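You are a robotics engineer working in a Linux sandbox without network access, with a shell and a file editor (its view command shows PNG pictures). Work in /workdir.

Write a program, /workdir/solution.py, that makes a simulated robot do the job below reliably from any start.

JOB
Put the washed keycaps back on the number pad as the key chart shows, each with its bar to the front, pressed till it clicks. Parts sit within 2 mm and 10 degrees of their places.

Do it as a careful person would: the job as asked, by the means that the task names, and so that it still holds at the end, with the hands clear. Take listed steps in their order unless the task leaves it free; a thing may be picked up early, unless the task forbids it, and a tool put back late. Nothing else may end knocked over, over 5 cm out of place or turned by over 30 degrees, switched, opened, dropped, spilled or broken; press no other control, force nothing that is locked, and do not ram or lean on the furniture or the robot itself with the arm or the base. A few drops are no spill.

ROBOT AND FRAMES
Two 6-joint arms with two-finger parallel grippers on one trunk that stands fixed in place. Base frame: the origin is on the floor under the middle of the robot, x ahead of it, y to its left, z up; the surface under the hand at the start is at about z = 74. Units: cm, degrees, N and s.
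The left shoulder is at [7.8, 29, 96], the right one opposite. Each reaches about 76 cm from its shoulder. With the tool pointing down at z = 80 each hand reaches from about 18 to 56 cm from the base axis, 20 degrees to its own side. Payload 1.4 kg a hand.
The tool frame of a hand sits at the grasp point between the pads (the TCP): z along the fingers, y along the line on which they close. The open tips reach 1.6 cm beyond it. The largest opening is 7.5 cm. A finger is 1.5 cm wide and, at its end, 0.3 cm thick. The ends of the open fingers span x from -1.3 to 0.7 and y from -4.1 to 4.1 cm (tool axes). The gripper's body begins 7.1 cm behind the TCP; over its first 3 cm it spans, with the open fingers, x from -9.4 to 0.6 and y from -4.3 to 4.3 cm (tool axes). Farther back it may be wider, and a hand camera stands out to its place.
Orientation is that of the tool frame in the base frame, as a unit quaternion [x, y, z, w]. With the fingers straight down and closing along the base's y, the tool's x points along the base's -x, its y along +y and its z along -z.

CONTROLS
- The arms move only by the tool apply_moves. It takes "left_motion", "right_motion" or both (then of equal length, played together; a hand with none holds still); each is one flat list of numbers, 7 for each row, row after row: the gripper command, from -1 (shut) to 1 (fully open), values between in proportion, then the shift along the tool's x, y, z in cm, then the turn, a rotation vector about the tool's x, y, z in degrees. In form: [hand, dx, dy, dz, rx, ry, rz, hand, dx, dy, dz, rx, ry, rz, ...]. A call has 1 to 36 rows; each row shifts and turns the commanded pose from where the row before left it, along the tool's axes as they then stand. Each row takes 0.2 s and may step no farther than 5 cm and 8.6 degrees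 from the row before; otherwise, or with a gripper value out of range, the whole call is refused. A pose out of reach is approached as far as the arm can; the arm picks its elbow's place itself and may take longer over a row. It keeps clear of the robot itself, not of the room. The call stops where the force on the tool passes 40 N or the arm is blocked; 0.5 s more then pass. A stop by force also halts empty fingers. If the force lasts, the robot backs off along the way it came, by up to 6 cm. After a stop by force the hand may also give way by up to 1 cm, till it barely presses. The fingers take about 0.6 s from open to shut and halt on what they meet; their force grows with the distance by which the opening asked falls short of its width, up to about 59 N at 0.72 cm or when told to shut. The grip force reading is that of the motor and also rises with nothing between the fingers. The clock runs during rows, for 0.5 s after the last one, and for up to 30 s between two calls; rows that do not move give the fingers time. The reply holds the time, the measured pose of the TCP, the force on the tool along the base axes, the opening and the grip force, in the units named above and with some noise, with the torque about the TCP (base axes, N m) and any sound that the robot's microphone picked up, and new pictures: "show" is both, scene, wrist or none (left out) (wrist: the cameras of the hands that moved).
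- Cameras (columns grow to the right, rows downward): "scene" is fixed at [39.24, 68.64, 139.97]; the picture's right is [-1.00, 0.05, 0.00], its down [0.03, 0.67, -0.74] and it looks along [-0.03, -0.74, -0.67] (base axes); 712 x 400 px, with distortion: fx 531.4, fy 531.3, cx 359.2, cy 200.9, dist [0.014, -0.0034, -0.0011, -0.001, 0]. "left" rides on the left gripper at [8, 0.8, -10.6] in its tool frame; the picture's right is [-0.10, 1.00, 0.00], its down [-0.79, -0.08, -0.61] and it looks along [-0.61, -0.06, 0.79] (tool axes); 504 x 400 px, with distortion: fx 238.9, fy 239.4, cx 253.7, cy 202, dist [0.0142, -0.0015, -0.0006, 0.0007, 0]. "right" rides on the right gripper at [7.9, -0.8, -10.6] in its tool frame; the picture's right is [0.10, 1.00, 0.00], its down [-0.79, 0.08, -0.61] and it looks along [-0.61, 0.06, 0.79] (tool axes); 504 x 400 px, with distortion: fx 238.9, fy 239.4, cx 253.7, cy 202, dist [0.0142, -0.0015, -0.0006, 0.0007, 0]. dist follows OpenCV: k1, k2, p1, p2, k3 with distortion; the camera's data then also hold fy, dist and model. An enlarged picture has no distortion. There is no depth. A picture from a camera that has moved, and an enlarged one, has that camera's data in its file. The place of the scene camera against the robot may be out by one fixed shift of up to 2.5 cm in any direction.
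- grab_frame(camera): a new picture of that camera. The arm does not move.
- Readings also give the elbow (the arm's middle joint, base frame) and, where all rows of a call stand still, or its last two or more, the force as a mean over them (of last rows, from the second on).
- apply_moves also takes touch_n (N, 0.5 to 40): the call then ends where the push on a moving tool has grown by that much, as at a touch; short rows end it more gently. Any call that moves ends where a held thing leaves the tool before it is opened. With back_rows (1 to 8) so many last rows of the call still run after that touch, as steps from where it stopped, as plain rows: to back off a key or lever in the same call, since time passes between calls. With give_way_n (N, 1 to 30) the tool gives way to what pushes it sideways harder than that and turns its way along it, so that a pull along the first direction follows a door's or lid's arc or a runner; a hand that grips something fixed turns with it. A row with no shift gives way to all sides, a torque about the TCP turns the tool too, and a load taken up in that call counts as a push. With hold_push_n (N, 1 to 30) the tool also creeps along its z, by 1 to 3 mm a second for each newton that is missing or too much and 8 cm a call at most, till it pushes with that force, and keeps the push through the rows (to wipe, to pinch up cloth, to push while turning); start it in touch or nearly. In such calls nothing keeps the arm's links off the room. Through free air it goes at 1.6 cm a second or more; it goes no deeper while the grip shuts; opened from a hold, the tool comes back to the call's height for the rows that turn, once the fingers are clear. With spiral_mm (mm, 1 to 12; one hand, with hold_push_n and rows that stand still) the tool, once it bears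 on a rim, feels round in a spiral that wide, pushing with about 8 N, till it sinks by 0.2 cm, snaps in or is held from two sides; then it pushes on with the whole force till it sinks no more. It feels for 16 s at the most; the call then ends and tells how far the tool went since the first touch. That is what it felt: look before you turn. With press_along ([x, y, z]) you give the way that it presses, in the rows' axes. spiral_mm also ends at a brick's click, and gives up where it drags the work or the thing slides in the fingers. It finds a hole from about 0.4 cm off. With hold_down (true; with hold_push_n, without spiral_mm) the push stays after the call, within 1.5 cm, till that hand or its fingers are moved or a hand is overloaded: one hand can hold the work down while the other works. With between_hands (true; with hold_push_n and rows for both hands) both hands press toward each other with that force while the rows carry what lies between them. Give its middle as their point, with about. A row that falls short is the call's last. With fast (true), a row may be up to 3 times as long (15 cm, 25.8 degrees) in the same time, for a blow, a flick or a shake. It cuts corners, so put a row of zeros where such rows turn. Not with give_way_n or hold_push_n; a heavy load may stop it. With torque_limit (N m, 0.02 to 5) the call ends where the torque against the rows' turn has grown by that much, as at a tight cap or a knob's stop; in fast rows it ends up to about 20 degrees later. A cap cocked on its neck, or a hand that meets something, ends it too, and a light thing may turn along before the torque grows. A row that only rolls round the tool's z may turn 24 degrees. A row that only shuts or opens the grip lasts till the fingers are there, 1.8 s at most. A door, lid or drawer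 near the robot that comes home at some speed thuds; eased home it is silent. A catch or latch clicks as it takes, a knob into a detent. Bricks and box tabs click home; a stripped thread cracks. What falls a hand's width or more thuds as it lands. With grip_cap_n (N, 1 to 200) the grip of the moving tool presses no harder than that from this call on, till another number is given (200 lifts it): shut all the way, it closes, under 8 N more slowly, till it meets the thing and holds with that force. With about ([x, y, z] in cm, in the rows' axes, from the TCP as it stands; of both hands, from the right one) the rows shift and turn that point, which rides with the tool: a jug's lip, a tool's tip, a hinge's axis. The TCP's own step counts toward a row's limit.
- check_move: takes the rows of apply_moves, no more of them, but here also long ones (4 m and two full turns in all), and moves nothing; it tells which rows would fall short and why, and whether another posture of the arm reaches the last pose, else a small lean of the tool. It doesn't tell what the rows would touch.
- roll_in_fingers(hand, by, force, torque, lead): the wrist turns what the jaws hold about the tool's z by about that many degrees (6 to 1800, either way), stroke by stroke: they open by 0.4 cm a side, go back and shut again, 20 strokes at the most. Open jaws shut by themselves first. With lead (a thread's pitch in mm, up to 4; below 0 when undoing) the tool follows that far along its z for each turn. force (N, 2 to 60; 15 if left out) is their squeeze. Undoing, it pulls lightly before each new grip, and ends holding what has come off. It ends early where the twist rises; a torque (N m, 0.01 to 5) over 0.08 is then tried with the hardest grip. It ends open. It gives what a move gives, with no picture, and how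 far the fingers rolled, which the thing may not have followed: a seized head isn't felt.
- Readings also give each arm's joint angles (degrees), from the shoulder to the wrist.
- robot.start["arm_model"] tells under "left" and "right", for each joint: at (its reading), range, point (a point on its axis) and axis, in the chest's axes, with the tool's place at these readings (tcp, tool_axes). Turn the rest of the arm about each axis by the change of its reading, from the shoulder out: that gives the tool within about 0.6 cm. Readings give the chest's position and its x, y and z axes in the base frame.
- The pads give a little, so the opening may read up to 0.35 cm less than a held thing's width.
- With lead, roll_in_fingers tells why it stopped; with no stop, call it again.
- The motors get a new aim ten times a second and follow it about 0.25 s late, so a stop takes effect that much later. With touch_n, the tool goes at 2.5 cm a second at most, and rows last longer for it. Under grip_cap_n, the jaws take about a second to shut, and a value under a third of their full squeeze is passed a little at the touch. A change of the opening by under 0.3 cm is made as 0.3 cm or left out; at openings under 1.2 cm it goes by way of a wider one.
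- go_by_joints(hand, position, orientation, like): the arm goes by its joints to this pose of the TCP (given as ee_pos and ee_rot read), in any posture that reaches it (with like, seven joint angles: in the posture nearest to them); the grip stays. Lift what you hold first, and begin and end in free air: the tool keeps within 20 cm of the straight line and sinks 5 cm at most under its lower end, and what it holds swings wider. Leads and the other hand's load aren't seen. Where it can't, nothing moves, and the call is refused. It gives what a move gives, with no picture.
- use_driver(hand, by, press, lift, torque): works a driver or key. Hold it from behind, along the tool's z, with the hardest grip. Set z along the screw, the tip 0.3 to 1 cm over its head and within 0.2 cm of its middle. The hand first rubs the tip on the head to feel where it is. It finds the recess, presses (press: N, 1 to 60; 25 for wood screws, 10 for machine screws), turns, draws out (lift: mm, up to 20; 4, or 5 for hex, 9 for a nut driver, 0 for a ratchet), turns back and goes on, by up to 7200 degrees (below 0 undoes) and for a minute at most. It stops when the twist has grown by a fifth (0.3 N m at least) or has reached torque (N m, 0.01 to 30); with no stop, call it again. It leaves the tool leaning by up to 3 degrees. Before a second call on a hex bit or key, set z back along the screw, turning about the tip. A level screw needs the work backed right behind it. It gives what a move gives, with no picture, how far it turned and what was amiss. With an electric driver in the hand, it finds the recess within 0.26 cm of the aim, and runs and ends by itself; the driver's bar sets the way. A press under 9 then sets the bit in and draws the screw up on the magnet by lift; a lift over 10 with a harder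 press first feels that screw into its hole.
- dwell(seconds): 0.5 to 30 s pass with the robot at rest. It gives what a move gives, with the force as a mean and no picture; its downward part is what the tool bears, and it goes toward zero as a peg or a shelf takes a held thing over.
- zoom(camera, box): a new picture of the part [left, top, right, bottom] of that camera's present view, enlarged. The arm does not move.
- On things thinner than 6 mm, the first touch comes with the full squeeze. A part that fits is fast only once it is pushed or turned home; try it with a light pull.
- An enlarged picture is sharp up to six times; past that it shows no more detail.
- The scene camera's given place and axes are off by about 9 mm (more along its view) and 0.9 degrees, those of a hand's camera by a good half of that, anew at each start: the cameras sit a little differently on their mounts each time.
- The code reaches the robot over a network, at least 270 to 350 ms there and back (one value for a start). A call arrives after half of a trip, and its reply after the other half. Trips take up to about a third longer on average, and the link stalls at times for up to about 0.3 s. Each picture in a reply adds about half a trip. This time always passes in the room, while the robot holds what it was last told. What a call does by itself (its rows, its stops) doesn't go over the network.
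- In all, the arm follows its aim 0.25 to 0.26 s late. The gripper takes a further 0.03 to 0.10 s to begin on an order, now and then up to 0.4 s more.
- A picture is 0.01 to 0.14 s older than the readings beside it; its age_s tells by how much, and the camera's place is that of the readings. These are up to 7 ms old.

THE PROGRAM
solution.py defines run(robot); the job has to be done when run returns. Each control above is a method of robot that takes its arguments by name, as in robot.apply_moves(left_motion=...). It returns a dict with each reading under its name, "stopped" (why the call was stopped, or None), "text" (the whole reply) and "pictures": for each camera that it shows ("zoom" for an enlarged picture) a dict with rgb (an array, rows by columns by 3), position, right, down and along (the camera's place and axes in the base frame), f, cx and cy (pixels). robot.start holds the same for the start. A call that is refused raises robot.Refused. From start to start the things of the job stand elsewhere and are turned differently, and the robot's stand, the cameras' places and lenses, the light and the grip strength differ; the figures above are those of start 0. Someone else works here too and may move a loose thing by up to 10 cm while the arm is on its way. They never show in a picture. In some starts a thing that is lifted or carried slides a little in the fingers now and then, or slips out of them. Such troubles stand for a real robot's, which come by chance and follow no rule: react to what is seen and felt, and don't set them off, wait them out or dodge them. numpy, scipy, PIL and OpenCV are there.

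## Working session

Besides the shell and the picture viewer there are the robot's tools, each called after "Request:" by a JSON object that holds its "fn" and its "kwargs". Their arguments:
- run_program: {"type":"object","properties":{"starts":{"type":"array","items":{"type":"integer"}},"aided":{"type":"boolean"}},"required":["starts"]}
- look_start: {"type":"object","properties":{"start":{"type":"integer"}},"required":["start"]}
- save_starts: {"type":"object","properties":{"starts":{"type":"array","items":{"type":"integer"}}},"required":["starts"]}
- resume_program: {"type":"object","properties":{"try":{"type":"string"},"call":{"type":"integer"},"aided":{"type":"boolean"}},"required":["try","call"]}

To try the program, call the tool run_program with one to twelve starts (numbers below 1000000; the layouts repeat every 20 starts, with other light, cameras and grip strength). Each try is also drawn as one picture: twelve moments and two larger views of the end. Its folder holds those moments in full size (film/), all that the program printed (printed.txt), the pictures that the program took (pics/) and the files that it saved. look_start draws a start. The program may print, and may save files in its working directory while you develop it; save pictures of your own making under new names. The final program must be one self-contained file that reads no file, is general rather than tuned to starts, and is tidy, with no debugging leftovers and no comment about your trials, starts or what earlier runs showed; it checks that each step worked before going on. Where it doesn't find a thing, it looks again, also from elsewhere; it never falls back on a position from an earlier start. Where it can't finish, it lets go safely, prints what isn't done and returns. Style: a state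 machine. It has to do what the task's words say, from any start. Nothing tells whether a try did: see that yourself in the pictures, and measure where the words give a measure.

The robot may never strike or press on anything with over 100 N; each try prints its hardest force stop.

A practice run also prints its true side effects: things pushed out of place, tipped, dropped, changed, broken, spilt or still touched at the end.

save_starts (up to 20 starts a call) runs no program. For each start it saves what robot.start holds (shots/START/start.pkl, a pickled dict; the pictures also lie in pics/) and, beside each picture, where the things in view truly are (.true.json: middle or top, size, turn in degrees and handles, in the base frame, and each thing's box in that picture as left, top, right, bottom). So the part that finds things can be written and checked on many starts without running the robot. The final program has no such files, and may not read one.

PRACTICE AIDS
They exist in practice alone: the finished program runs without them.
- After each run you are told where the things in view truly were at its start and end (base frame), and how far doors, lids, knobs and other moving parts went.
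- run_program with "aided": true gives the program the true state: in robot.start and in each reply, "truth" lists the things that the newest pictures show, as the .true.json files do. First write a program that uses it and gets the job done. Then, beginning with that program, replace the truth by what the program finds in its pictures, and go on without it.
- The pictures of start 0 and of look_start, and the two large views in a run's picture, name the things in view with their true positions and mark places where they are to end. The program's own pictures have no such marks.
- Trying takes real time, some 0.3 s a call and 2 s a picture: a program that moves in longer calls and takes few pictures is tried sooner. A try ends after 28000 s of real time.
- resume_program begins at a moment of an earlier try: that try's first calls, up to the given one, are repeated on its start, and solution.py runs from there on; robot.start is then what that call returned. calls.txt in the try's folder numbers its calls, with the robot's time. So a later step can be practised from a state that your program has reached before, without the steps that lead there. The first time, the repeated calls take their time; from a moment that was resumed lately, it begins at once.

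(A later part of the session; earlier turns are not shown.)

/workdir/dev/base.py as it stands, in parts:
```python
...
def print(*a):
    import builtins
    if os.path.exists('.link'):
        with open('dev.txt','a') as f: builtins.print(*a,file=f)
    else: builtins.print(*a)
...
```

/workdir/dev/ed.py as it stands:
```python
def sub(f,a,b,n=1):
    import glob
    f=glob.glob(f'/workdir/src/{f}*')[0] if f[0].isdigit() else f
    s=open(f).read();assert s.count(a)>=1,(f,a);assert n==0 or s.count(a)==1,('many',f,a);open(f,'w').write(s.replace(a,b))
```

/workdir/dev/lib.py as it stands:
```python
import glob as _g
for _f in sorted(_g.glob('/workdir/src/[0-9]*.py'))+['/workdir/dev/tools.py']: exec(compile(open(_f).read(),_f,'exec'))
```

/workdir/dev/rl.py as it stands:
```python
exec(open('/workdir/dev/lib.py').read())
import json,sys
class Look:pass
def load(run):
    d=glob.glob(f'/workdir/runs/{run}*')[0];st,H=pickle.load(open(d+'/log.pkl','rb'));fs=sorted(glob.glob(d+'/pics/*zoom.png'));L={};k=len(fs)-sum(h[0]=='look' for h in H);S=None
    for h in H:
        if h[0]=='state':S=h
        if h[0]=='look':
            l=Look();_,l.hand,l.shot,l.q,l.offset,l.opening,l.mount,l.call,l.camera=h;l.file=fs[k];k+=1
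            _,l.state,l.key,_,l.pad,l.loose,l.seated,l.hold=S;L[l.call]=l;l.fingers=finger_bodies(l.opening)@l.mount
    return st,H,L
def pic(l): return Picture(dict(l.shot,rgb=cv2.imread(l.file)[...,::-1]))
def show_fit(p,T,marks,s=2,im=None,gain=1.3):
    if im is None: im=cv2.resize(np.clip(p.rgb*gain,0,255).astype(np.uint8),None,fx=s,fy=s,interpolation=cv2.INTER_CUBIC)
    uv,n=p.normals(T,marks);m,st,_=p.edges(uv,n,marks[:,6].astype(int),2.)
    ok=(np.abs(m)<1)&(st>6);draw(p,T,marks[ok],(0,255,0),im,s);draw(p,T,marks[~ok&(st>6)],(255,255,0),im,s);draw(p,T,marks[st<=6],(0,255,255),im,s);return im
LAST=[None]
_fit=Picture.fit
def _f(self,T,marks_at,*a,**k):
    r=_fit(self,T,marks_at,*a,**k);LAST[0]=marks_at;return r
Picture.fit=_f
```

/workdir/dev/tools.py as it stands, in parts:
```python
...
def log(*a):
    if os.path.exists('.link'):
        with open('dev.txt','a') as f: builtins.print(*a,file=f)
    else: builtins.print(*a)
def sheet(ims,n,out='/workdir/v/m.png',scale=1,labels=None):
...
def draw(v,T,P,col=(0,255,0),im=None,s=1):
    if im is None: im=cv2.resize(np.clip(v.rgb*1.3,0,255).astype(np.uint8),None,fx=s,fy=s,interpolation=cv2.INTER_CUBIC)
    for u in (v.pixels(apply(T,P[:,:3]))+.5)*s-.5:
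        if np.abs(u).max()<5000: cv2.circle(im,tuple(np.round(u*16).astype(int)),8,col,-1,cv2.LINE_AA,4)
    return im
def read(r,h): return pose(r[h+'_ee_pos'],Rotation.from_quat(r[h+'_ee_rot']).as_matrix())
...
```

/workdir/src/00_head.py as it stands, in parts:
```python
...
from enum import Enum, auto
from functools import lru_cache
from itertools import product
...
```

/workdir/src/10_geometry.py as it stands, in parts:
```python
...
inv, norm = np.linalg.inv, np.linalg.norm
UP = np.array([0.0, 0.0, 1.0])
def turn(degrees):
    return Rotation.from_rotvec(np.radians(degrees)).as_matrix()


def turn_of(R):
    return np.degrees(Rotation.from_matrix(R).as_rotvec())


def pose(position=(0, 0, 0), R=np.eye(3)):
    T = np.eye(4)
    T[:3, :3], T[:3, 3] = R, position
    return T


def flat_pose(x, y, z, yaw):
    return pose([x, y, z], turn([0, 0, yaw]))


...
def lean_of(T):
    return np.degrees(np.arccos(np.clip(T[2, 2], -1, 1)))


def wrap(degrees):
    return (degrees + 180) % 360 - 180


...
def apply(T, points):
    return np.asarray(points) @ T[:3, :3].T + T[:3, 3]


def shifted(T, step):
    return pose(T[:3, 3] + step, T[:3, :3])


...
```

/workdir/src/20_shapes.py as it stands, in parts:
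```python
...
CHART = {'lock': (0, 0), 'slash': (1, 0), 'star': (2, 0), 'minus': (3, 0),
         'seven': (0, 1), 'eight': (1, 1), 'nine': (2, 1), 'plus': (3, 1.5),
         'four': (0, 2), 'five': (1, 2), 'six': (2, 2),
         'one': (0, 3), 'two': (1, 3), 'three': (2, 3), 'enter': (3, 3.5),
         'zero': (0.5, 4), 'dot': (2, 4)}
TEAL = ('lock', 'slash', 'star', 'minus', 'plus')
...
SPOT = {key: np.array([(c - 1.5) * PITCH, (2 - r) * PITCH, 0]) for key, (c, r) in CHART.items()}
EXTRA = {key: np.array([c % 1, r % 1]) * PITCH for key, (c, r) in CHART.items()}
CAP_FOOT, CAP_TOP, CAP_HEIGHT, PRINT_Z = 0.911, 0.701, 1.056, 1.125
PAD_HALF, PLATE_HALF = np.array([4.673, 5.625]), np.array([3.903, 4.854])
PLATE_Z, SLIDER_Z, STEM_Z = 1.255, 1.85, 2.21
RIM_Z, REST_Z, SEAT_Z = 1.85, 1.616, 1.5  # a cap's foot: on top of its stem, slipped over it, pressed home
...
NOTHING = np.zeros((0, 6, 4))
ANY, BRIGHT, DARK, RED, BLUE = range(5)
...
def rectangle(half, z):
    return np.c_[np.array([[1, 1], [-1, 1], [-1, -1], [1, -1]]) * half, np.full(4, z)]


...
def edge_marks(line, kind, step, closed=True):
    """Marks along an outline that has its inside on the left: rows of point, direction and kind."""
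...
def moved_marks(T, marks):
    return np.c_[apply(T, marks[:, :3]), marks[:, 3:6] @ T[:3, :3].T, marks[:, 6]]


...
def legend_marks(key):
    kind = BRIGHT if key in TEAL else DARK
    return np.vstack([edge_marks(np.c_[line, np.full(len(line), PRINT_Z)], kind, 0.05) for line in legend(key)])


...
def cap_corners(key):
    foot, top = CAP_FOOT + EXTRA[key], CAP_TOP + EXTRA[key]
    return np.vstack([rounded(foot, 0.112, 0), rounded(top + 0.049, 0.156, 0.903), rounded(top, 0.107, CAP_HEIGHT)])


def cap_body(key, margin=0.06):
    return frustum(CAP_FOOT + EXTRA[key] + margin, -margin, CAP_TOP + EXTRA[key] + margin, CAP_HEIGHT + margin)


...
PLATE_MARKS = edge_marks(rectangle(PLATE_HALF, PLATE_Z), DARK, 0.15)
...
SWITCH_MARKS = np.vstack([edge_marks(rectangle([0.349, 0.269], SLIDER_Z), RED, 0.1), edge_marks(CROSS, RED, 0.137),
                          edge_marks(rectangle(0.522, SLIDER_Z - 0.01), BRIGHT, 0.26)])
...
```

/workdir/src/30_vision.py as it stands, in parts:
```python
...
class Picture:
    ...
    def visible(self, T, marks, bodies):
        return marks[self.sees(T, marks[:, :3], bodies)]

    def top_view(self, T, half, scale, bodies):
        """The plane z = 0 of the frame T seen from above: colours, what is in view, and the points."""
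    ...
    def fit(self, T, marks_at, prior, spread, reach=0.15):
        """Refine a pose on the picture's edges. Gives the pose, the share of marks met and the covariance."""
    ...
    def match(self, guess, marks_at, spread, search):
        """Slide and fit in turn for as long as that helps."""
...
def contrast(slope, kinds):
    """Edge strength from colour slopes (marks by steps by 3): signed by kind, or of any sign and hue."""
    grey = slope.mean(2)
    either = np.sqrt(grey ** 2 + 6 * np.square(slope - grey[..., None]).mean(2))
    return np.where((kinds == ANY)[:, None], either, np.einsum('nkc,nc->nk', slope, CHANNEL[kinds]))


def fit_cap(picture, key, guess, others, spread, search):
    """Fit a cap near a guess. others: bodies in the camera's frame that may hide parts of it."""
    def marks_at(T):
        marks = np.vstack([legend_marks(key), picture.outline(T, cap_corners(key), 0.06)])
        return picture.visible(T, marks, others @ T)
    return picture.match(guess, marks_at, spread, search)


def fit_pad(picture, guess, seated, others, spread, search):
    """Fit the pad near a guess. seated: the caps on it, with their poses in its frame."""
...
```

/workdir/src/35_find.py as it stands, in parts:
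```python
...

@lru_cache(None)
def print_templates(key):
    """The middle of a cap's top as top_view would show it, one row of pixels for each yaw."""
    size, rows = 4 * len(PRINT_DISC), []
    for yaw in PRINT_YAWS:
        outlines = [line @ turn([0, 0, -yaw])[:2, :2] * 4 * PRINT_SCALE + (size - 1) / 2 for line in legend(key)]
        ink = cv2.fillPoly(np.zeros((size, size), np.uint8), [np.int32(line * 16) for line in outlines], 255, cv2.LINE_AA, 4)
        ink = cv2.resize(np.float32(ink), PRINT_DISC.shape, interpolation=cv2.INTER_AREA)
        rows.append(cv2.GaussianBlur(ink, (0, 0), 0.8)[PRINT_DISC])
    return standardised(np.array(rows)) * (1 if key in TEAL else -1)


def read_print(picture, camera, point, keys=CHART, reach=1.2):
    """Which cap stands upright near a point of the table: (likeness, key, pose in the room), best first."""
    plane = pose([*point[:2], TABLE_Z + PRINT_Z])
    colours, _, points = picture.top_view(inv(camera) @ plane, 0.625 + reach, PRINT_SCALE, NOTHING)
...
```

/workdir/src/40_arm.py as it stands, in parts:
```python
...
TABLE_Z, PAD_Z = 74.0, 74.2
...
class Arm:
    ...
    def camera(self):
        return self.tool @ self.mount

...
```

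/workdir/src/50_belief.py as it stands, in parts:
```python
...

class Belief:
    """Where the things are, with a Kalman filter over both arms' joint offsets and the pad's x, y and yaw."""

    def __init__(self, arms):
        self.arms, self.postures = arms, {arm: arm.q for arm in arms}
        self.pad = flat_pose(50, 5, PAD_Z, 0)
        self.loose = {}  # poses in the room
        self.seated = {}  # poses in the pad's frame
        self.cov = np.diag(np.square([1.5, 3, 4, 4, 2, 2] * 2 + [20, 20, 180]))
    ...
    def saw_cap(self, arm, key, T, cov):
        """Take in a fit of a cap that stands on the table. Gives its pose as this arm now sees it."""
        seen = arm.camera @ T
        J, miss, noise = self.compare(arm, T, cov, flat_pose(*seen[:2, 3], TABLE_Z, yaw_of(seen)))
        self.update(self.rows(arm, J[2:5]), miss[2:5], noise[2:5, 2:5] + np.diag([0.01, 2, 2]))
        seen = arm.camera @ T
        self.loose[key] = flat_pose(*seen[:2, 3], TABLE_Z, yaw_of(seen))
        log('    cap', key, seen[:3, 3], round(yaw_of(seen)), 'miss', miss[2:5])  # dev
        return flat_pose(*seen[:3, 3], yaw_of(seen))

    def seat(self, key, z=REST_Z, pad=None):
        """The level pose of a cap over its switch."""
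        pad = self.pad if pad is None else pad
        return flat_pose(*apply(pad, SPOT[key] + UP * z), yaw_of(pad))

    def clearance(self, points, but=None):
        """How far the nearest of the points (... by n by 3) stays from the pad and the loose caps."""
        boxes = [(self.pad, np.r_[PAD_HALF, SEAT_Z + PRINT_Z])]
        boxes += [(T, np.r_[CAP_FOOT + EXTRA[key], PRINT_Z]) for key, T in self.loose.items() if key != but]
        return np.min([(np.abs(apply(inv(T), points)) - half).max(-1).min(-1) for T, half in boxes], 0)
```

```bash
cd /workdir; python3 - <<'EOF'
exec(open('dev/ed.py').read())
sub('20','''def cap_body(key''','''@lru_cache(None)
def hollow_marks(key):
    """What shows from below: the inner edge of the rim, and the socket."""
    squares = ((CAP_FOOT - WALL + EXTRA[key], 0, DARK), ([0.39, 0.39], 0.37, BRIGHT), ([0.21, 0.21], 0.37, DARK))
    return np.vstack([edge_marks(rectangle(half, z)[::-1], kind, 0.06) for half, z, kind in squares])


def hollow_in_view(key, marks, eye):
    """Which of the marks inside a cap show through its open foot to an eye (... by 3, in the cap's frame)."""
    eye = eye[..., None, :]
    at = marks[:, :2] + (eye[..., :2] - marks[:, :2]) * marks[:, 2:3] / np.maximum(marks[:, 2:3] - eye[..., 2:], 0.1)
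    return np.all(np.abs(at) < CAP_FOOT - WALL + EXTRA[key] + 0.01, -1) & (eye[..., 2] < -0.2 * norm(eye, axis=-1))


def cap_body(key''')
sub('20','CAP_FOOT, CAP_TOP, CAP_HEIGHT, PRINT_Z = 0.911, 0.701, 1.056, 1.125','CAP_FOOT, CAP_TOP, CAP_HEIGHT, PRINT_Z, WALL = 0.911, 0.701, 1.056, 1.125, 0.137\nMIDDLE = UP * CAP_HEIGHT / 2')
sub('30','''def fit_cap(picture, key, guess, others, spread, search):
    """Fit a cap near a guess. others: bodies in the camera's frame that may hide parts of it."""
    def marks_at(T):
        marks = np.vstack([legend_marks(key), picture.outline(T, cap_corners(key), 0.06)])
        return picture.visible(T, marks, others @ T)
    return picture.match(guess, marks_at, spread, search)
''','''def cap_marks(picture, key, others, T, printed=True):
    """What shows of a cap at T. others: bodies in the camera's frame that may hide parts of it."""
    eye, hollow = inv(T)[:3, 3], hollow_marks(key)
    marks = [picture.outline(T, cap_corners(key), 0.06), hollow[hollow_in_view(key, hollow, eye)]]
    if printed and eye[2] > 0.3 * norm(eye):
        marks.append(legend_marks(key))
    return picture.visible(T, np.vstack(marks), others @ T)


def fit_cap(picture, key, guess, others, spread, search):
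    return picture.match(guess, partial(cap_marks, picture, key, others), spread, search)
''')
sub('00','import lru_cache','import lru_cache, partial')
EOF
cat > src/37_fallen.py <<'EOF'


# ---------------------------------------------------------------- a cap that lies any way up

def colour_likeness(key, colours):
    """From 0 to 1: how well each pixel suits the cap's plastic, in light or shade."""
    red, green, blue = np.moveaxis(np.log(colours + 8), -1, 0)
    if key in TEAL:
        margin = np.minimum(green - red - 0.3, green - blue + 0.25)
    elif key == 'enter':
        margin = np.minimum(red - green - 0.35, green - blue - 0.25)
    else:
        margin = np.minimum.reduce([red - blue + 0.1, 0.25 - np.abs(red - green), green - np.percentile(green, 95) + 1.4])
    return np.clip(0.5 + 5 * margin, 0, 1)


@lru_cache(None)
def wire_frame(key):
    """Marks on all edges of a cap, each with the normals of the two faces that meet there."""
    foot, top = rectangle(CAP_FOOT + EXTRA[key] - 0.01, 0), rectangle(CAP_TOP + EXTRA[key] + 0.01, CAP_HEIGHT - 0.02)
    sides = np.array([[0, 1, 0.2], [-1, 0, 0.2], [0, -1, 0.2], [1, 0, 0.2]])
    parts = []
    for k in range(4):
        for line, face in (([foot[k], foot[k - 3]], -UP), ([top[k], top[k - 3]], UP), ([foot[k], top[k]], sides[k - 1])):
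            marks = edge_marks(line, ANY, 0.16, False)
            parts.append(np.c_[marks, np.tile(np.r_[sides[k], face], (len(marks), 1))])
    return np.vstack(parts)


class EdgeMaps:
    """A view straight at a point (given in the camera's frame), split into its edges of eight directions."""

    def __init__(self, picture, key, point, half, scale, others):
        self.key, self.scale, self.distance = key, scale, norm(point)
        self.frame = pose(point, Rotation.align_vectors([point], [UP])[0].as_matrix())
        colours, seen, _ = picture.top_view(self.frame, half, scale, others)
        level = cv2.GaussianBlur(np.log(colours + 20), (0, 0), 0.7)
        gx, gy = (cv2.Sobel(level, -1, *d, scale=1 / 4).reshape(1, -1, 3) for d in ((1, 0), (0, 1)))
        slopes = np.array([contrast(gx * np.cos(a) + gy * np.sin(a), np.array([ANY])).reshape(seen.shape)
                           for a in np.arange(8) * np.pi / 8])
        edges = np.tanh(np.maximum(slopes - np.roll(slopes, 4, 0) - 0.6 * (slopes.max(0) - slopes), 0) / 0.09)
        ridges = [cv2.GaussianBlur(cv2.dilate(np.float32(edge), np.ones((2, 2))), (0, 0), 0.6) for edge in edges]
        self.maps = np.float32(np.array([*np.subtract(ridges, 0.45), 2 * colour_likeness(key, colours) - 1.6]) * seen)
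        self.middle = (len(seen) - 1) / 2

    def templates(self, poses):
        """For poses in this view's frame: map, row and column of each of the cap's marks, and whether it shows."""
        wires, hollow = wire_frame(self.key), hollow_marks(self.key)[::3]
        inner = np.c_[MIDDLE + 0.6 * (cap_corners(self.key)[:32:2] - MIDDLE), np.zeros((16, 4))]
        marks = np.vstack([wires[:, :7], hollow, inner])
        R, at = poses[:, :3, :3], poses[:, :3, 3] + UP * self.distance
        eye = -np.einsum('nji,nj->ni', R, at)
        facing = np.maximum(eye @ wires[:, 7:10].T, eye @ wires[:, 10:].T) > 0.12 * self.distance
        shows = np.c_[facing, hollow_in_view(self.key, hollow, eye), np.ones((len(poses), 16), bool)]
        points, along = np.einsum('nij,mj->nmi', R, marks[:, :3]) + at[:, None], np.einsum('nij,mj->nmi', R, marks[:, 3:6])
        layer = np.round(np.arctan2(along[..., 0], -along[..., 1]) * 8 / np.pi).astype(int) % 8
        layer[:, -16:] = 8
        uv = np.round(points[..., :2] / points[..., 2:] * self.distance * self.scale + self.middle + 0.4).astype(int)
        return np.dstack([layer, np.clip(uv[..., ::-1], 0, self.maps.shape[1] - 1)]), shows

    def rate(self, T):
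        """How well the picture supports a cap at T (in the camera's frame): the sum over its marks."""
        cells, shows = self.templates((inv(self.frame) @ T)[None])
        return self.maps[tuple(cells[shows].T)].sum()

    def search(self, reach, taken):
        """The best place for each way that the cap may be turned, best first; not where the taken points show."""
        k, count = np.arange(300) + 0.5, int(reach * self.scale)
        spins = np.arange(0, 180 if EXTRA[self.key].any() else 90, 11.25)
        angles = [(a, b, c) for a, b in zip(k * 137.508, np.degrees(np.arccos(1 - k / 150))) for c in spins]
        poses = np.array([pose(R=R) @ pose(-MIDDLE) for R in Rotation.from_euler('ZYZ', angles, degrees=True).as_matrix()])
        grid = np.dstack(np.meshgrid(*[np.arange(-count, count + 1) / self.scale] * 2))
        barred = np.zeros(grid.shape[:2], np.float32)
        for point in apply(inv(self.frame), taken):
            barred[norm(grid - point[:2] * self.distance / (self.distance + point[2]), axis=2) < 0.4] = -100
        found = []
        for T, cells, shows in zip(poses, *self.templates(poses)):
            score = barred.copy()
            for layer, row, column in cells[shows].tolist():
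                score += self.maps[layer, row - count:row + count + 1, column - count:column + count + 1]
            found.append((score.max(), self.frame @ shifted(T, np.r_[grid.reshape(-1, 2)[score.argmax()], 0])))
        return [T for _, T in sorted(found, key=lambda each: -each[0])]


def spun(key, T):
    """The poses that differ from T only in which way the print faces."""
    return [T @ flat_pose(0, 0, 0, yaw) for yaw in range(0, 360, 180 if EXTRA[key].any() else 90)]


def find_fallen(picture, key, point, reach, others, taken):
    """The best poses of a cap whose middle shows within reach of a point: (rating, pose), all in the camera's frame."""
    guesses = EdgeMaps(picture, key, point, reach + 2.6, 13, others).search(reach, taken)
    fine, tried, fits = EdgeMaps(picture, key, point, reach + 2.6, 26, others), [], []
    outline = partial(cap_marks, picture, key, others, printed=False)
    for guess in guesses[:400]:
        if len(tried) < 24 and all(norm(apply(guess, MIDDLE) - apply(T, MIDDLE)) > 0.3
                                   or min(norm(turn_of(U[:3, :3].T @ T[:3, :3])) for U in spun(key, guess)) > 16 for T in tried):
            tried.append(guess)
            T = picture.fit(guess, outline, guess, [1, 1, 1, 12, 12, 12], 0.14)[0]
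            fits.append((fine.rate(T), T))
    return sorted(fits, key=lambda fit: -fit[0])
EOF
cat > dev/t_fallen.py <<'EOF'
exec(open('/workdir/dev/rl.py').read())
P={'eight':([48.9,15.1,76.5],138),'star':([51,15.1,77.4],0),'plus':([44,19.2,74.5],180),'nine':([41.5,12.9,74.5],180),'minus':([32.3,33,74.5],180),'six':([38.5,17.8,74.8],103)}
st,H,L=load('030');ims=[];lab=[];rng=np.random.default_rng(0)
for c,l in L.items():
    p=pic(l);C=inv(l.camera);pad=flat_pose(48.9,13.3,PAD_Z,94);xyz,lean=P[l.key]
    taken=np.array([apply(C@pad@T,MIDDLE) for T in l.seated.values()])
    pt=np.array(xyz)+np.r_[rng.uniform(-1,1,2),0];t=time.time()
    F=find_fallen(p,l.key,apply(C,pt),2.,l.fingers,taken)
    print(c,l.key,lean,round(time.time()-t,1),' | '.join(f"{r:.0f} {apply(l.camera@T,MIDDLE)-xyz} {lean_of(l.camera@T):.0f}" for r,T in F[:3]),'last',round(F[-1][0]))
    T=F[0][1];ims.append(draw(p,T,cap_marks(p,l.key,l.fingers,T,False))[60:340,100:400]);lab.append(c)
sheet(ims,6,labels=lab,scale=.85)
EOF
python3 dev/t_fallen.py
```

```text
300 plus 180 2.6 93 [-0.15 -0.3  -0.12] 179 | 87 [ 0.09 -0.46 -0.62] 153 | 86 [-0.26 -0.19  0.18] 170 last 49
301 nine 180 1.2 62 [-0.43 -0.28 -0.01] 179 | 62 [-0.43 -0.28 -0.01] 179 | 62 [-0.43 -0.28 -0.01] 179 last 38
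302 six 103 1.1 22 [-0.04 -0.21 -0.05] 97 | 17 [-0.16 -0.29 -0.64] 106 | 16 [-0.3  -0.04  0.16] 97 last -10
304 plus 180 2.5 102 [ 0.03 -0.32  0.02] 180 | 102 [ 0.03 -0.32  0.02] 180 | 95 [ 0.06 -0.33  0.01] 176 last 10
305 nine 180 1.3 61 [-0.19 -0.28 -0.07] 179 | 61 [-0.19 -0.28 -0.07] 179 | 61 [-0.19 -0.28 -0.07] 179 last 25
306 six 103 1.3 44 [-0.05 -0.25 -0.  ] 102 | 40 [ 0.   -0.22 -0.06] 108 | 38 [-0.02 -0.23 -0.04] 108 last 8
308 eight 138 1.2 67 [-0.32 -0.26 -0.13] 138 | 67 [-0.31 -0.26 -0.13] 138 | 66 [-0.32 -0.26 -0.13] 138 last 8
309 plus 180 2.6 102 [-0.2  -0.09 -0.12] 179 | 102 [-0.2  -0.09 -0.12] 179 | 102 [-0.2  -0.09 -0.12] 179 last 34
310 nine 180 1.4 60 [-0.45 -0.08 -0.11] 179 | 60 [-0.45 -0.08 -0.11] 179 | 59 [-0.52 -0.07 -0.26] 163 last 35
311 six 103 1.1 54 [-0.25 -0.08  0.  ] 103 | 48 [-0.27 -0.04 -0.08] 107 | 44 [-0.27 -0.1  -0.11] 109 last 2
313 eight 138 1.2 71 [-0.27 -0.5  -0.05] 137 | 71 [-0.27 -0.5  -0.05] 137 | 71 [-0.27 -0.5  -0.05] 137 last 18
314 star 0 1.2 24 [-0.52 -0.52  0.16] 20 | 23 [ 0.81 -0.86 -1.68] 91 | 22 [-0.59 -0.45  0.31] 81 last 2
316 eight 138 1.1 57 [-0.11 -0.38  0.  ] 138 | 57 [-0.11 -0.38  0.  ] 138 | 34 [-0.26 -0.45  0.16] 133 last -6
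317 star 0 1.2 34 [-0.07 -0.46 -0.14] 1 | 31 [ 0.02 -0.39 -0.19] 7 | 24 [-0.58 -0.58  0.23] 7 last 0
319 minus 180 1.3 62 [-0.06 -0.06 -0.05] 179 | 61 [-0.06 -0.06 -0.05] 179 | 61 [-0.06 -0.06 -0.05] 179 last 37
321 minus 180 1.3 68 [-0.04 -0.31 -0.1 ] 162 | 67 [-0.06 -0.34 -0.16] 161 | 61 [ 0.02 -0.34 -0.16] 178 last 43
```

```bash
cd /workdir; python3 - <<'EOF'
exec(open('dev/ed.py').read())
sub('37','''def find_fallen(picture, key, point, reach, others, taken):
    """The best poses of a cap whose middle shows within reach of a point: (rating, pose), all in the camera's frame."""
    guesses = EdgeMaps(picture, key, point, reach + 2.6, 13, others).search(reach, taken)
    fine, tried, fits = EdgeMaps(picture, key, point, reach + 2.6, 26, others), [], []
    outline = partial(cap_marks, picture, key, others, printed=False)
    for guess in guesses[:400]:
        if len(tried) < 24 and all(norm(apply(guess, MIDDLE) - apply(T, MIDDLE)) > 0.3
                                   or min(norm(turn_of(U[:3, :3].T @ T[:3, :3])) for U in spun(key, guess)) > 16 for T in tried):
            tried.append(guess)
            T = picture.fit(guess, outline, guess, [1, 1, 1, 12, 12, 12], 0.14)[0]
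            fits.append((fine.rate(T), T))
    return sorted(fits, key=lambda fit: -fit[0])
''','''def alike(key, T, U):
    turned = max(np.trace(V[:3, :3].T @ U[:3, :3]) for V in spun(key, T))
    return norm(apply(T, MIDDLE) - apply(U, MIDDLE)) < 0.3 and turned > 1 + 2 * np.cos(np.radians(16))


def lowest(key, T):
    return apply(T, cap_corners(key))[:, 2].min()


def at_rest(T):
    """The pose turned about the cap's middle till it lies on the face that is nearest to the bottom."""
    faces = np.array([[0, 0, -1], [0, 0, 1], [1, 0, 0.22], [-1, 0, 0.22], [0, 1, 0.22], [0, -1, 0.22]]) @ T[:3, :3].T
    R = Rotation.align_vectors([-UP], [faces[faces[:, 2].argmin()]])[0].as_matrix()
    return pose(apply(T, MIDDLE), R @ T[:3, :3]) @ pose(-MIDDLE)


def find_fallen(picture, camera, key, point, reach, others, taken):
    """Poses in the room that a cap may have whose middle shows within reach of a point: (rating, pose), best first."""
    back = inv(camera)
    coarse, fine = (EdgeMaps(picture, key, apply(back, point), reach + 2.6, scale, others) for scale in (13, 26))
    guesses, fits = [], []
    for guess in coarse.search(reach, apply(back, taken))[:300]:
        if len(guesses) < 20 and not any(alike(key, guess, T) for T in guesses):
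            guesses.append(guess)
    outline = partial(cap_marks, picture, key, others, printed=False)
    for guess in guesses:
        T = picture.fit(guess, outline, guess, [1, 1, 1, 12, 12, 12], 0.14)[0]
        rest = back @ at_rest(camera @ T)
        rest = picture.fit(rest, outline, rest, [1, 1, 1, 0.7, 0.7, 0.7], 0.1)[0]
        fits += [(fine.rate(T), T), (fine.rate(rest) + 8, rest)]
    for rating, T in sorted(fits, key=lambda fit: -fit[0])[:4]:
        for U in spun(key, T) if inv(T)[2, 3] > 0.3 * norm(T[:3, 3]) else []:
            U, share, _ = fit_cap(picture, key, U, others, [0.5, 0.5, 0.5, 8, 8, 8], 0.25)
            if share > 0.85 and len(picture.visible(U, legend_marks(key), others @ U)) > 20:
                fits.append((fine.rate(U) + 30, U))
    return [(rating, camera @ T) for rating, T in sorted(fits, key=lambda fit: -fit[0])]
''')
s=open('dev/t_fallen.py').read()
s=s.replace("taken=np.array([apply(C@pad@T,MIDDLE)","taken=np.array([apply(pad@T,MIDDLE)").replace("F=find_fallen(p,l.key,apply(C,pt),2.,l.fingers,taken)","F=[(r,C@T) for r,T in find_fallen(p,l.camera,l.key,pt,2.,l.fingers,taken)]")
open('dev/t_fallen.py','w').write(s)
EOF
python3 dev/t_fallen.py; cat > /tmp/a.py <<'EOF'
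exec(open('/workdir/dev/rl.py').read())
for run,calls in(('027_start20',(326,327,328)),('028',(213,216)),('019',(163,))):
  st,H,L=load(run)
  for c in calls:
    if c not in L or L[c].shot['f']<300:continue
    l=L[c];p=pic(l);C=inv(l.camera);T,sh,_=fit_pad(p,C@l.pad,l.seated,l.fingers,[1,1,1,3,3,3],1.5);pad=l.camera@T
    taken=np.array([apply(pad@T,MIDDLE) for T in l.seated.values()])
    for key in ('eight','minus','enter','zero'):
        out=[]
        for x,y in product((-2.3,2.3),(-3,3)):
            F=find_fallen(p,l.camera,key,apply(pad,[x,y,2.6]),2.7,l.fingers,taken);r,T=F[0];out.append(f"{r:.0f} {apply(inv(pad)@T,MIDDLE).round(1)} {lean_of(T):.0f}")
        print(run,c,round(sh,2),key,' | '.join(out),flush=True)
EOF
python3 /tmp/a.py
```

```text
300 plus 180 2.7 101 [-0.15 -0.31 -0.13] 180 | 101 [-0.15 -0.3  -0.12] 179 | 101 [-0.15 -0.3  -0.12] 180 last 23
301 nine 180 1.3 71 [-0.43 -0.28 -0.01] 179 | 70 [-0.43 -0.28 -0.01] 179 | 70 [-0.43 -0.28 -0.01] 179 last 37
302 six 103 1.2 29 [-0.24 -0.19 -0.15] 104 | 29 [-0.2  -0.24 -0.36] 105 | 28 [-0.25 -0.18 -0.07] 104 last -20
304 plus 180 2.7 110 [ 0.05 -0.31 -0.  ] 180 | 110 [ 0.04 -0.32  0.01] 180 | 110 [ 0.02 -0.33  0.03] 179 last -67
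305 nine 180 1.4 69 [-0.19 -0.28 -0.07] 179 | 69 [-0.19 -0.28 -0.07] 179 | 69 [-0.19 -0.28 -0.07] 179 last -6
306 six 103 1.4 53 [-0.07 -0.26  0.02] 102 | 52 [-0.05 -0.25 -0.01] 102 | 52 [-0.05 -0.25 -0.01] 102 last -17
308 eight 138 1.3 67 [-0.32 -0.26 -0.13] 138 | 67 [-0.31 -0.26 -0.13] 138 | 66 [-0.32 -0.26 -0.13] 138 last -7
309 plus 180 2.8 110 [-0.2  -0.09 -0.12] 179 | 110 [-0.2  -0.09 -0.12] 179 | 110 [-0.2  -0.09 -0.12] 179 last -54
310 nine 180 1.4 68 [-0.45 -0.08 -0.11] 179 | 68 [-0.45 -0.08 -0.11] 179 | 68 [-0.45 -0.08 -0.11] 179 last 21
311 six 103 1.3 64 [-0.27 -0.02 -0.06] 101 | 62 [-0.25 -0.08  0.01] 103 | 62 [-0.25 -0.08  0.01] 103 last -5
313 eight 138 1.4 71 [-0.27 -0.5  -0.05] 137 | 71 [-0.27 -0.5  -0.05] 137 | 71 [-0.27 -0.5  -0.05] 137 last 1
314 star 0 1.7 60 [-0.29 -0.64 -0.18] 1 | 39 [-0.29 -0.64 -0.17] 1 | 24 [-0.52 -0.52  0.16] 20 last -19
316 eight 138 1.3 57 [-0.11 -0.38  0.  ] 138 | 57 [-0.11 -0.38  0.  ] 138 | 34 [-0.26 -0.45  0.16] 133 last -17
317 star 0 1.9 64 [-0.08 -0.47 -0.13] 1 | 64 [-0.08 -0.47 -0.13] 1 | 64 [-0.08 -0.47 -0.13] 1 last -5
319 minus 180 1.4 70 [ 0.   -0.05 -0.19] 178 | 70 [-0.06 -0.06 -0.05] 179 | 70 [ 0.   -0.05 -0.19] 178 last -6
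321 minus 180 1.4 70 [ 0.02 -0.34 -0.16] 179 | 70 [ 0.02 -0.34 -0.16] 179 | 70 [ 0.02 -0.34 -0.16] 179 last 29
027_start20 328 0.98 eight 45 [-1.2 -2.   3.3] 118 | 46 [-3.3  2.2 -0.4] 123 | 41 [ 0.6 -2.2  3.3] 179 | 40 [ 1.5  2.2 -0.4] 103
027_start20 328 0.98 minus 13 [-1.2 -2.   3.3] 118 | 32 [-2.6  2.6  3.1] 179 | 31 [ 2.5 -0.1  2.5] 180 | 32 [2.7 1.5 2.6] 0
027_start20 328 0.98 enter 30 [-2.5 -1.3  2.9] 154 | 40 [-0.9  1.1  1.9] 179 | 59 [ 2.5 -3.4  2.6] 180 | 20 [2.8 1.6 1.6] 156
027_start20 328 0.98 zero 62 [-2.5 -1.3  2.9] 154 | 70 [-0.9  1.1  1.9] 179 | 60 [ 0.6 -0.1  3.6] 103 | 50 [1.2 1.8 0.7] 83
028 213 0.92 eight 45 [-1.2 -1.4  0.7] 108 | 43 [-1.  -0.4  2.8] 103 | 70 [ 1.8 -0.1  2.3] 138 | 69 [ 1.8 -0.1  2.3] 138
028 213 0.92 minus 13 [ 0.5 -2.6  1.5] 101 | 11 [-1.  -0.4  2.8] 103 | 38 [ 1.8 -0.1  2.3] 138 | 37 [ 1.8 -0.1  2.3] 138
028 213 0.92 enter 45 [-1. -1.  2.] 0 | 34 [-1.  -0.3  2.5] 101 | 67 [ 2.8 -2.6  2.4] 3 | 23 [3.2 0.2 3.3] 104
028 213 0.92 zero 58 [-1.1 -0.8  1.8] 165 | 67 [-1.  -0.3  2.5] 101 | 74 [ 1.8 -0.2  2.3] 127 | 70 [1.8 0.1 2.5] 127
028 216 0.93 eight 40 [-1.4 -1.6  2.8] 180 | 37 [-3.1 -0.1  3. ] 102 | 62 [ 1.8 -0.2  2.3] 138 | 63 [ 1.8 -0.1  2.4] 138
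028 216 0.93 minus 8 [-1.4 -1.6  2.8] 180 | 7 [-3.1 -0.1  3. ] 102 | 30 [ 1.8 -0.2  2.3] 138 | 30 [ 1.8 -0.2  2.3] 138
028 216 0.93 enter 20 [-2.7 -1.8  2.7] 93 | 30 [-3.2 -0.2  2.8] 179 | 45 [ 3.  -3.6  1.7] 151 | 26 [2.2 0.4 3.6] 80
028 216 0.93 zero 50 [-2.7 -1.8  2.7] 93 | 63 [-1.4  0.   2.9] 178 | 37 [ 2.4 -0.9  1.1] 124 | 42 [1.  0.2 3.9] 127
019 163 0.82 eight 12 [-3.  -0.7  3.1] 101 | 21 [-0.6  1.7  1.3] 63 | 11 [0.6 0.5 2.5] 140 | 23 [1.5 3.4 1.4] 89
019 163 0.82 minus 11 [-1.  -3.4  2. ] 102 | 20 [0.3 3.1 3.1] 62 | 11 [ 0.8 -3.8  1.3] 180 | 19 [0.7 4.  2.1] 65
019 163 0.82 enter 13 [-2.9 -2.6  3.3] 179 | 14 [-2.9  2.4  2.8] 102 | 7 [ 0.8 -3.8  1.3] 102 | 13 [2.9 3.3 2. ] 150
019 163 0.82 zero 22 [-2.9 -0.6  3.8] 133 | 39 [-1.7  2.2  1.7] 2 | 17 [0.6 0.3 2.7] 169 | 32 [1.4 3.1 1.8] 65
```

```bash
cd /workdir; cp -r src /tmp/src_027; cat > src/37_fallen.py <<'EOF'


# ---------------------------------------------------------------- a cap that lies any way up

FALLEN_RATING = 24  # the support that a fallen cap's edges reach in a fair view


def colour_likeness(key, colours):
    """From 0 to 1: how well each pixel suits the cap's plastic, in light or shade."""
    red, green, blue = np.moveaxis(np.log(colours + 8), -1, 0)
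    if key in TEAL:
        margin = np.minimum(green - red - 0.3, green - blue + 0.25)
    elif key == 'enter':
        margin = np.minimum(red - green - 0.35, green - blue - 0.25)
    else:
        bright = green - np.percentile(green, 90) + 1.4
        margin = np.minimum.reduce([red - blue + 0.12, 0.3 - np.abs(red - green), bright])
    return np.clip(0.5 + 5 * margin, 0, 1)


class EdgeMaps:
    """A view straight at a point, split into its edges of eight directions, less those of known things.

    The point, the bodies that hide parts of the view and the known marks are given in the camera's frame.
    """

    def __init__(self, picture, key, point, half, scale, others, known):
        self.key, self.scale, self.distance = key, scale, norm(point)
        self.frame = pose(R=aligning(UP, point))
        colours, seen, _ = picture.top_view(self.frame @ pose(UP * self.distance), half, scale, others)
        self.size = len(seen)
        level = cv2.GaussianBlur(np.log(colours + 20), (0, 0), 0.7)
        gx, gy = (cv2.Sobel(level, -1, *d, scale=1 / 4).reshape(1, -1, 3) for d in ((1, 0), (0, 1)))
        slopes = np.array([contrast(gx * np.cos(a) + gy * np.sin(a), np.array([ANY])).reshape(seen.shape)
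                           for a in np.arange(8) * np.pi / 8])
        edges = np.tanh(np.maximum(slopes - np.roll(slopes, 4, 0) - 0.6 * (slopes.max(0) - slopes), 0) / 0.09)
        explained = np.zeros(edges.shape, np.uint8)
        explained[tuple(self.cells(inv(self.frame)[None], known)[0].T)] = 1
        explained = explained | np.roll(explained, 1, 0) | np.roll(explained, -1, 0)
        maps, width = [], np.ones((2 * int(0.12 * scale) + 1,) * 2)
        for edge, mask in zip(np.float32(edges), explained):
            ridge = cv2.GaussianBlur(cv2.dilate(edge, np.ones((2, 2))), (0, 0), 0.6) - 0.45
            maps.append(np.where(cv2.dilate(mask, width), np.minimum(ridge, -0.1), ridge))
        self.maps = np.float32(np.array([*maps, 3 * colour_likeness(key, colours) - 2.6]) * seen)

    def cells(self, poses, marks):
        """Map, row and column of each mark, for each pose in this view's frame."""
        axes = poses[:, :3, :3].transpose(0, 2, 1)
        points = marks[:, :3] @ axes + poses[:, None, :3, 3]
        along = marks[:, 3:6] @ axes
        along = along - points * along[..., 2:] / points[..., 2:]
        layer = np.round(np.arctan2(along[..., 0], -along[..., 1]) * 8 / np.pi).astype(int) % 8
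        uv = np.round(points[..., 1::-1] / points[..., 2:] * self.distance * self.scale + self.size / 2 - 0.1)
        return np.dstack([layer, np.clip(uv, 0, self.size - 1).astype(int)])

    def templates(self, poses):
        """For each pose, the cells of the cap's edges that show, and those of a few points that tell its colour."""
        wires, hollow = wire_frame(self.key), hollow_marks(self.key)[::3]
        inner = np.c_[MIDDLE + 0.6 * (cap_corners(self.key)[:32:2] - MIDDLE), np.ones((16, 4))]
        eye = inv(poses)[:, :3, 3]
        facing = np.maximum(eye @ wires[:, 7:10].T, eye @ wires[:, 10:].T) > 0.12 * self.distance
        shows = np.c_[facing, hollow_in_view(self.key, hollow, eye), np.ones((len(poses), len(inner)), bool)]
        cells = self.cells(poses, np.vstack([wires[:, :7], hollow, inner]))
        cells[:, -len(inner):, 0] = 8
        return [each[chosen] for each, chosen in zip(cells, shows)]

    def rate(self, T):
        """How well the picture supports a cap at T, in the camera's frame."""
        return self.maps[tuple(self.templates((inv(self.frame) @ T)[None])[0].T)].sum()

    def search(self, reach):
        """The best pose, in the camera's frame, for each way that the cap may be turned, best first."""
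        k, count = np.arange(300) + 0.5, int(reach * self.scale)
        spins = np.arange(0, 180 if EXTRA[self.key].any() else 90, 11.25)
        angles = [(a, b, c) for a, b in zip(k * 137.508, np.degrees(np.arccos(1 - k / 150))) for c in spins]
        poses = np.array([pose(UP * self.distance, R) @ pose(-MIDDLE)
                          for R in Rotation.from_euler('ZYZ', angles, degrees=True).as_matrix()])
        found = []
        for T, cells in zip(poses, self.templates(poses)):
            score = np.zeros((2 * count + 1,) * 2, np.float32)
            for layer, row, column in cells.tolist():
                score += self.maps[layer, row - count:row + count + 1, column - count:column + count + 1]
            row, column = np.subtract(divmod(score.argmax(), len(score)), count) / self.scale
            found.append((score.max(), T, [column, row, self.distance]))
        found.sort(key=lambda each: -each[0])
        return [self.frame @ pose(R=aligning(UP, ray)) @ T for _, T, ray in found[:300]]


def spun(key, T):
    """The poses that differ from T only in which way the print faces."""
    return [T @ flat_pose(0, 0, 0, yaw) for yaw in range(0, 360, 180 if EXTRA[key].any() else 90)]


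def alike(key, T, U):
    return norm(apply(T, MIDDLE) - apply(U, MIDDLE)) < 0.3 and min(angle_between(V, U) for V in spun(key, T)) < 16


def lowest(key, T):
    return apply(T, cap_corners(key))[:, 2].min()


def at_rest(T):
    """The pose turned about the cap's middle till it lies on the face that is nearest to the bottom."""
    faces = np.array([-UP, UP, *CAP_SIDES]) @ T[:3, :3].T
    return pose(apply(T, MIDDLE), aligning(faces[faces[:, 2].argmin()], -UP) @ T[:3, :3]) @ pose(-MIDDLE)


def find_fallen(picture, camera, key, point, reach, others, known):
    """Poses in the room that a cap may have whose middle shows within reach of a point: (rating, pose), best first."""
    back, guesses, fits = inv(camera), [], []
    coarse, fine = (EdgeMaps(picture, key, apply(back, point), reach + 2.6, scale, others, known) for scale in (13, 26))
    for guess in coarse.search(reach):
        if len(guesses) < 20 and not any(alike(key, guess, T) for T in guesses):
            guesses.append(guess)
    outline = partial(cap_marks, picture, key, others, printed=False)
    for guess in guesses:
        T = picture.fit(guess, outline, guess, [1, 1, 1, 12, 12, 12], 0.14)[0]
        rest = back @ at_rest(camera @ T)
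        rest = picture.fit(rest, outline, rest, [1, 1, 1, 0.7, 0.7, 0.7], 0.1)[0]
        fits += [(fine.rate(T), T), (fine.rate(rest) + 8, rest)]
    for rating, T in sorted(fits, key=lambda fit: -fit[0])[:4]:
        for U in spun(key, T) if inv(T)[2, 3] > 0.3 * norm(T[:3, 3]) else []:
            U, share, _ = fit_cap(picture, key, U, others, [0.5, 0.5, 0.5, 8, 8, 8], 0.25)
            if share > 0.85 and len(picture.visible(U, legend_marks(key), others @ U)) > 20:
                fits.append((fine.rate(U) + 30, U))
    return [(rating, camera @ T) for rating, T in sorted(fits, key=lambda fit: -fit[0])]
EOF
python3 - <<'EOF'
exec(open('dev/ed.py').read())
sub('10','''def wrap(degrees):''','''def angle_between(T, U):
    return np.degrees(np.arccos(np.clip((np.sum(T[:3, :3] * U[:3, :3]) - 1) / 2, -1, 1)))


def aligning(a, b):
    """The least turn that takes the direction a to b."""
    axis = np.cross(a, b)
    return turn(axis / max(norm(axis), 1e-12) * np.degrees(np.arctan2(norm(axis), np.dot(a, b))))


def wrap(degrees):''')
sub('20','''@lru_cache(None)
def hollow_marks(key):''','''@lru_cache(None)
def wire_frame(key):
    """Marks on all edges of a cap, each followed by the normals of the two faces that meet there."""
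    foot, top = rectangle(CAP_FOOT + EXTRA[key] - 0.01, 0), rectangle(CAP_TOP + EXTRA[key] + 0.01, CAP_HEIGHT - 0.02)
    parts = []
    for k, side in enumerate(CAP_SIDES):
        for line, face in (([foot[k], foot[k - 3]], -UP), ([top[k], top[k - 3]], UP), ([foot[k], top[k]], CAP_SIDES[k - 1])):
            marks = edge_marks(line, ANY, 0.16, False)
            parts.append(np.c_[marks, np.tile(np.r_[side, face], (len(marks), 1))])
    return np.vstack(parts)


@lru_cache(None)
def hollow_marks(key):''')
sub('20','MIDDLE = UP * CAP_HEIGHT / 2','MIDDLE = UP * CAP_HEIGHT / 2\nCAP_SIDES = np.array([[0, 1, 0.21], [-1, 0, 0.21], [0, -1, 0.21], [1, 0, 0.21]])')
s=open('src/50_belief.py').read()
s=s[:s.index('    def clearance')]+'''    def clearance(self, points, but=None):
        """How far the nearest of the points (... by n by 3) stays from the pad, its keys and the loose caps."""
        boxes = [(self.pad, [*PAD_HALF, PLATE_Z])]
        boxes += [(T @ pose(MIDDLE), [*CAP_FOOT + EXTRA[key], MIDDLE[2]]) for key, T in self.loose.items() if key != but]
        for key in CHART:
            sizes = ([[*0.8 + EXTRA[key], SEAT_Z + CAP_HEIGHT]] if key in self.seated
                     else [[0.62, 0.62, SLIDER_Z], [0.22, 0.22, STEM_Z]])
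            boxes += [(self.seat(key, 0), half) for half in sizes]
        return np.min([(np.abs(apply(inv(T), points)) - half).max(-1).min(-1) for T, half in boxes], 0)

    def possible(self, key, T):
        """Whether a cap can lie at T: it is borne by something and runs into nothing."""
        gap = min(self.clearance(apply(T, wire_frame(key)[:, :3]), key), lowest(key, T) - TABLE_Z)
        return abs(gap) < 0.5

    def known_edges(self, picture, camera, pad, but):
        """Marks, in the camera's frame, on the edges that the pad and the other caps show in a picture."""
        caps = {key: pad @ T for key, T in self.seated.items()} | self.loose
        caps = {key: T for key, T in caps.items() if key != but}
        marks = [moved_marks(pad, PLATE_MARKS)]
        marks += [moved_marks(pad @ pose(SPOT[key]), SWITCH_MARKS) for key in CHART if key not in self.seated]
        marks += [moved_marks(T, part) for key, T in caps.items() for part in (wire_frame(key), legend_marks(key))]
        bodies = [cap_body(key, -0.04) @ inv(T) for key, T in caps.items()] or NOTHING
        return moved_marks(inv(camera), picture.visible(inv(camera), np.vstack(marks), bodies))
'''
open('src/50_belief.py','w').write(s)
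sub('50','''        """Take in a fit of a cap that stands on the table. Gives its pose as this arm now sees it."""
        seen = arm.camera @ T
''','''        """Take in a fit of a loose cap. Gives its pose as this arm now sees it."""
        seen = arm.camera @ T
        if not standing(seen):
            self.loose[key] = seen
            return seen
''')
sub('50','''class Belief:''','''def standing(T):
    """Whether a cap stands on its foot on the table."""
    return lean_of(T) < 12 and T[2, 3] < TABLE_Z + 1.2


class Belief:''')
EOF
cat > dev/t_fallen.py <<'EOF'
exec(open('/workdir/dev/rl.py').read())
log=lambda *a:None
def bel(l,pad):
    b=Belief.__new__(Belief);b.pad=pad;b.loose={};b.seated=l.seated;return b
def best(b,p,l,key,pt,reach):
    F=find_fallen(p,l.camera,key,pt,reach,l.fingers,b.known_edges(p,l.camera,b.pad,key))
    return next(((r,T) for r,T in F if b.possible(key,T)),(-99,np.eye(4)))
P={'eight':([48.9,15.1,76.5],138),'star':([51,15.1,77.4],0),'plus':([44,19.2,74.5],180),'nine':([41.5,12.9,74.5],180),'minus':([32.3,33,74.5],180),'six':([38.5,17.8,74.8],103)}
st,H,L=load('030');rng=np.random.default_rng(0)
for c,l in L.items():
    p=pic(l);xyz,lean=P[l.key];pad=flat_pose(48.7,13.0,PAD_Z-.1,94)
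    if xyz[2]>76:
        T,sh,_=fit_pad(p,inv(l.camera)@pad,l.seated,l.fingers,[1,1,1,2,2,3],.6);pad=l.camera@T;print('pad',round(sh,2),end=' ')
    r,T=best(bel(l,pad),p,l,l.key,np.array(xyz)+np.r_[rng.uniform(-1,1,2),0],2.)
    print(c,l.key,lean,f"{r:.0f} {apply(T,MIDDLE)-xyz} {lean_of(T):.0f}")
for run,calls in(('027_start20',(328,)),('028',(213,216,247,250))):
  st,H,L=load(run)
  for c in calls:
    l=L[c];p=pic(l);C=inv(l.camera);T,sh,_=fit_pad(p,C@l.pad,l.seated,l.fingers,[1,1,1,3,3,3],1.5);pad=l.camera@T
    for key in ('eight','star','enter','zero'):
        out=[];t=time.time()
        for x,y in product((-3.3,3.3),(-3.8,3.8)):
            r,T=best(bel(l,pad),p,l,key,apply(pad,[x,y,2.2]),3.9);out.append(f"{r:.0f} {apply(inv(pad)@T,MIDDLE).round(1)} {lean_of(T):.0f}" if r>-99 else '-')
        print(run,c,round(sh,2),key,' | '.join(out),round(time.time()-t),flush=True)
EOF
python3 dev/t_fallen.py
```

```text
300 plus 180 103 [-0.15 -0.3  -0.12] 179
301 nine 180 71 [-0.43 -0.28 -0.01] 179
302 six 103 33 [-0.2  -0.23 -0.33] 105
304 plus 180 110 [ 0.04 -0.32  0.01] 180
305 nine 180 70 [-0.19 -0.28 -0.07] 179
306 six 103 55 [-0.01 -0.22 -0.08] 102
pad 0.79 308 eight 138 56 [-0.32 -0.26 -0.13] 138
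309 plus 180 111 [-0.2  -0.09 -0.12] 179
310 nine 180 68 [-0.45 -0.08 -0.11] 179
311 six 103 64 [-0.29  0.05 -0.19] 101
pad 0.76 313 eight 138 53 [-0.27 -0.5  -0.05] 137
pad 0.76 314 star 0 46 [-0.28 -0.64 -0.18] 1
pad 0.78 316 eight 138 35 [-0.11 -0.38  0.  ] 138
pad 0.68 317 star 0 44 [-0.08 -0.47 -0.13] 1
319 minus 180 70 [ 0.   -0.05 -0.19] 178
321 minus 180 70 [ 0.02 -0.34 -0.16] 179
027_start20 328 0.98 eight 18 [ 0.  -6.7  2.5] 116 | 13 [-0.9  1.3  3. ] 180 | 25 [ 1.1 -6.3  1. ] 122 | 15 [-0.9  1.6  2.6] 180 6
027_start20 328 0.98 star 12 [-2.1 -6.4  1. ] 32 | 5 [-0.1  3.1  3.1] 49 | 4 [ 2.7 -0.1  3.3] 0 | 10 [1.  3.9 1.9] 180 7
027_start20 328 0.98 enter 19 [ 0.1 -6.4  1.5] 118 | - | 26 [ 2.6 -3.4  3.1] 180 | - 13
027_start20 328 0.98 zero 64 [-1.9 -3.8  2. ] 1 | -5 [-5.5  1.5  0.8] 92 | 37 [ 1.3 -6.3  1. ] 118 | -1 [5.1 1.5 2. ] 81 13
028 213 0.92 eight 0 [-2.6 -1.5  2.8] 102 | 16 [0.8 6.6 2.5] 111 | 55 [ 1.8 -0.1  2.3] 138 | 53 [ 1.8 -0.1  2.3] 138 6
028 213 0.92 star 8 [-3.2 -5.   3.2] 102 | - | 9 [ 4.  -4.7  1.6] 102 | 8 [4.  7.1 1.4] 102 5
028 213 0.92 enter 8 [-4.5 -4.7  3.2] 72 | -2 [-6.2  8.3  1.9] 94 | 14 [ 2.7 -2.3  2.7] 0 | 8 [3.6 7.1 1.3] 103 12
028 213 0.92 zero 25 [-2.  -2.9  3.7] 129 | 33 [1.  6.5 2.1] 115 | 26 [1.8 0.1 2.6] 133 | 52 [1.6 0.6 3.5] 131 12
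028 216 0.93 eight 7 [-5.4 -2.4  1.8] 102 | 21 [-3.4  6.5  1.7] 118 | 48 [ 1.8 -0.2  2.3] 138 | 44 [ 1.8 -0.1  2.4] 138 5
028 216 0.93 star -6 [-1.5 -5.5  4.2] 84 | 8 [-4.4  6.9  1.2] 1 | 5 [ 4.1 -4.3  3.1] 91 | - 5
028 216 0.93 enter -9 [-2.1 -5.7  4.3] 102 | 8 [-3.4  7.8  1.3] 0 | 27 [ 2.2 -2.   3.8] 118 | 25 [ 1.7 -0.4  4.1] 145 12
028 216 0.93 zero 28 [-1.7 -3.9  1.8] 170 | 38 [-2.8  6.7  2.6] 118 | - | 28 [1.8 6.6 1.9] 115 12
028 247 0.85 eight 7 [-2.7  0.2  2.5] 0 | 18 [-0.5  6.7  2.1] 124 | 63 [ 1.8 -0.2  2.3] 138 | 64 [ 1.8 -0.1  2.3] 138 6
028 247 0.85 star 1 [-4.9 -1.9  1.5] 180 | 9 [-5.   6.2  2.1] 102 | 38 [ 1.6 -2.3  3. ] 1 | 40 [6.5 5.1 0.5] 45 6
028 247 0.85 enter 3 [-5.  -3.   2.3] 74 | 11 [-5.2  6.2  2.1] 102 | 9 [ 3.3 -1.3  3.7] 102 | 51 [6.3 4.3 0.2] 179 11
028 247 0.85 zero - | 13 [-1.4  6.6  1.7] 122 | -12 [ 1.6 -0.   2.8] 102 | 39 [1.9 0.4 2.7] 140 12
028 250 0.87 eight 3 [-1.1 -1.7  2.7] 0 | 23 [-3.4  6.4  1.2] 119 | 47 [ 1.8 -0.2  2.3] 138 | 46 [ 1.8 -0.1  2.3] 138 6
028 250 0.87 star 2 [-4.1 -3.3  2. ] 102 | 13 [-5.1  4.3  1.8] 99 | 52 [ 1.7 -2.3  3. ] 1 | 44 [5.9 5.4 2. ] 135 6
028 250 0.87 enter 8 [ 1.4 -5.2  3.9] 72 | 18 [-5.4  4.2  1.9] 102 | -38 [ 3.3 -3.2  1.4] 180 | 60 [6.3 4.4 0.2] 180 12
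028 250 0.87 zero 4 [-1.9 -2.2  2.3] 2 | 34 [-2.5  6.7  1.9] 126 | 5 [ 4.  -1.1  3.8] 75 | 46 [5.8 4.9 1.5] 178 12
```

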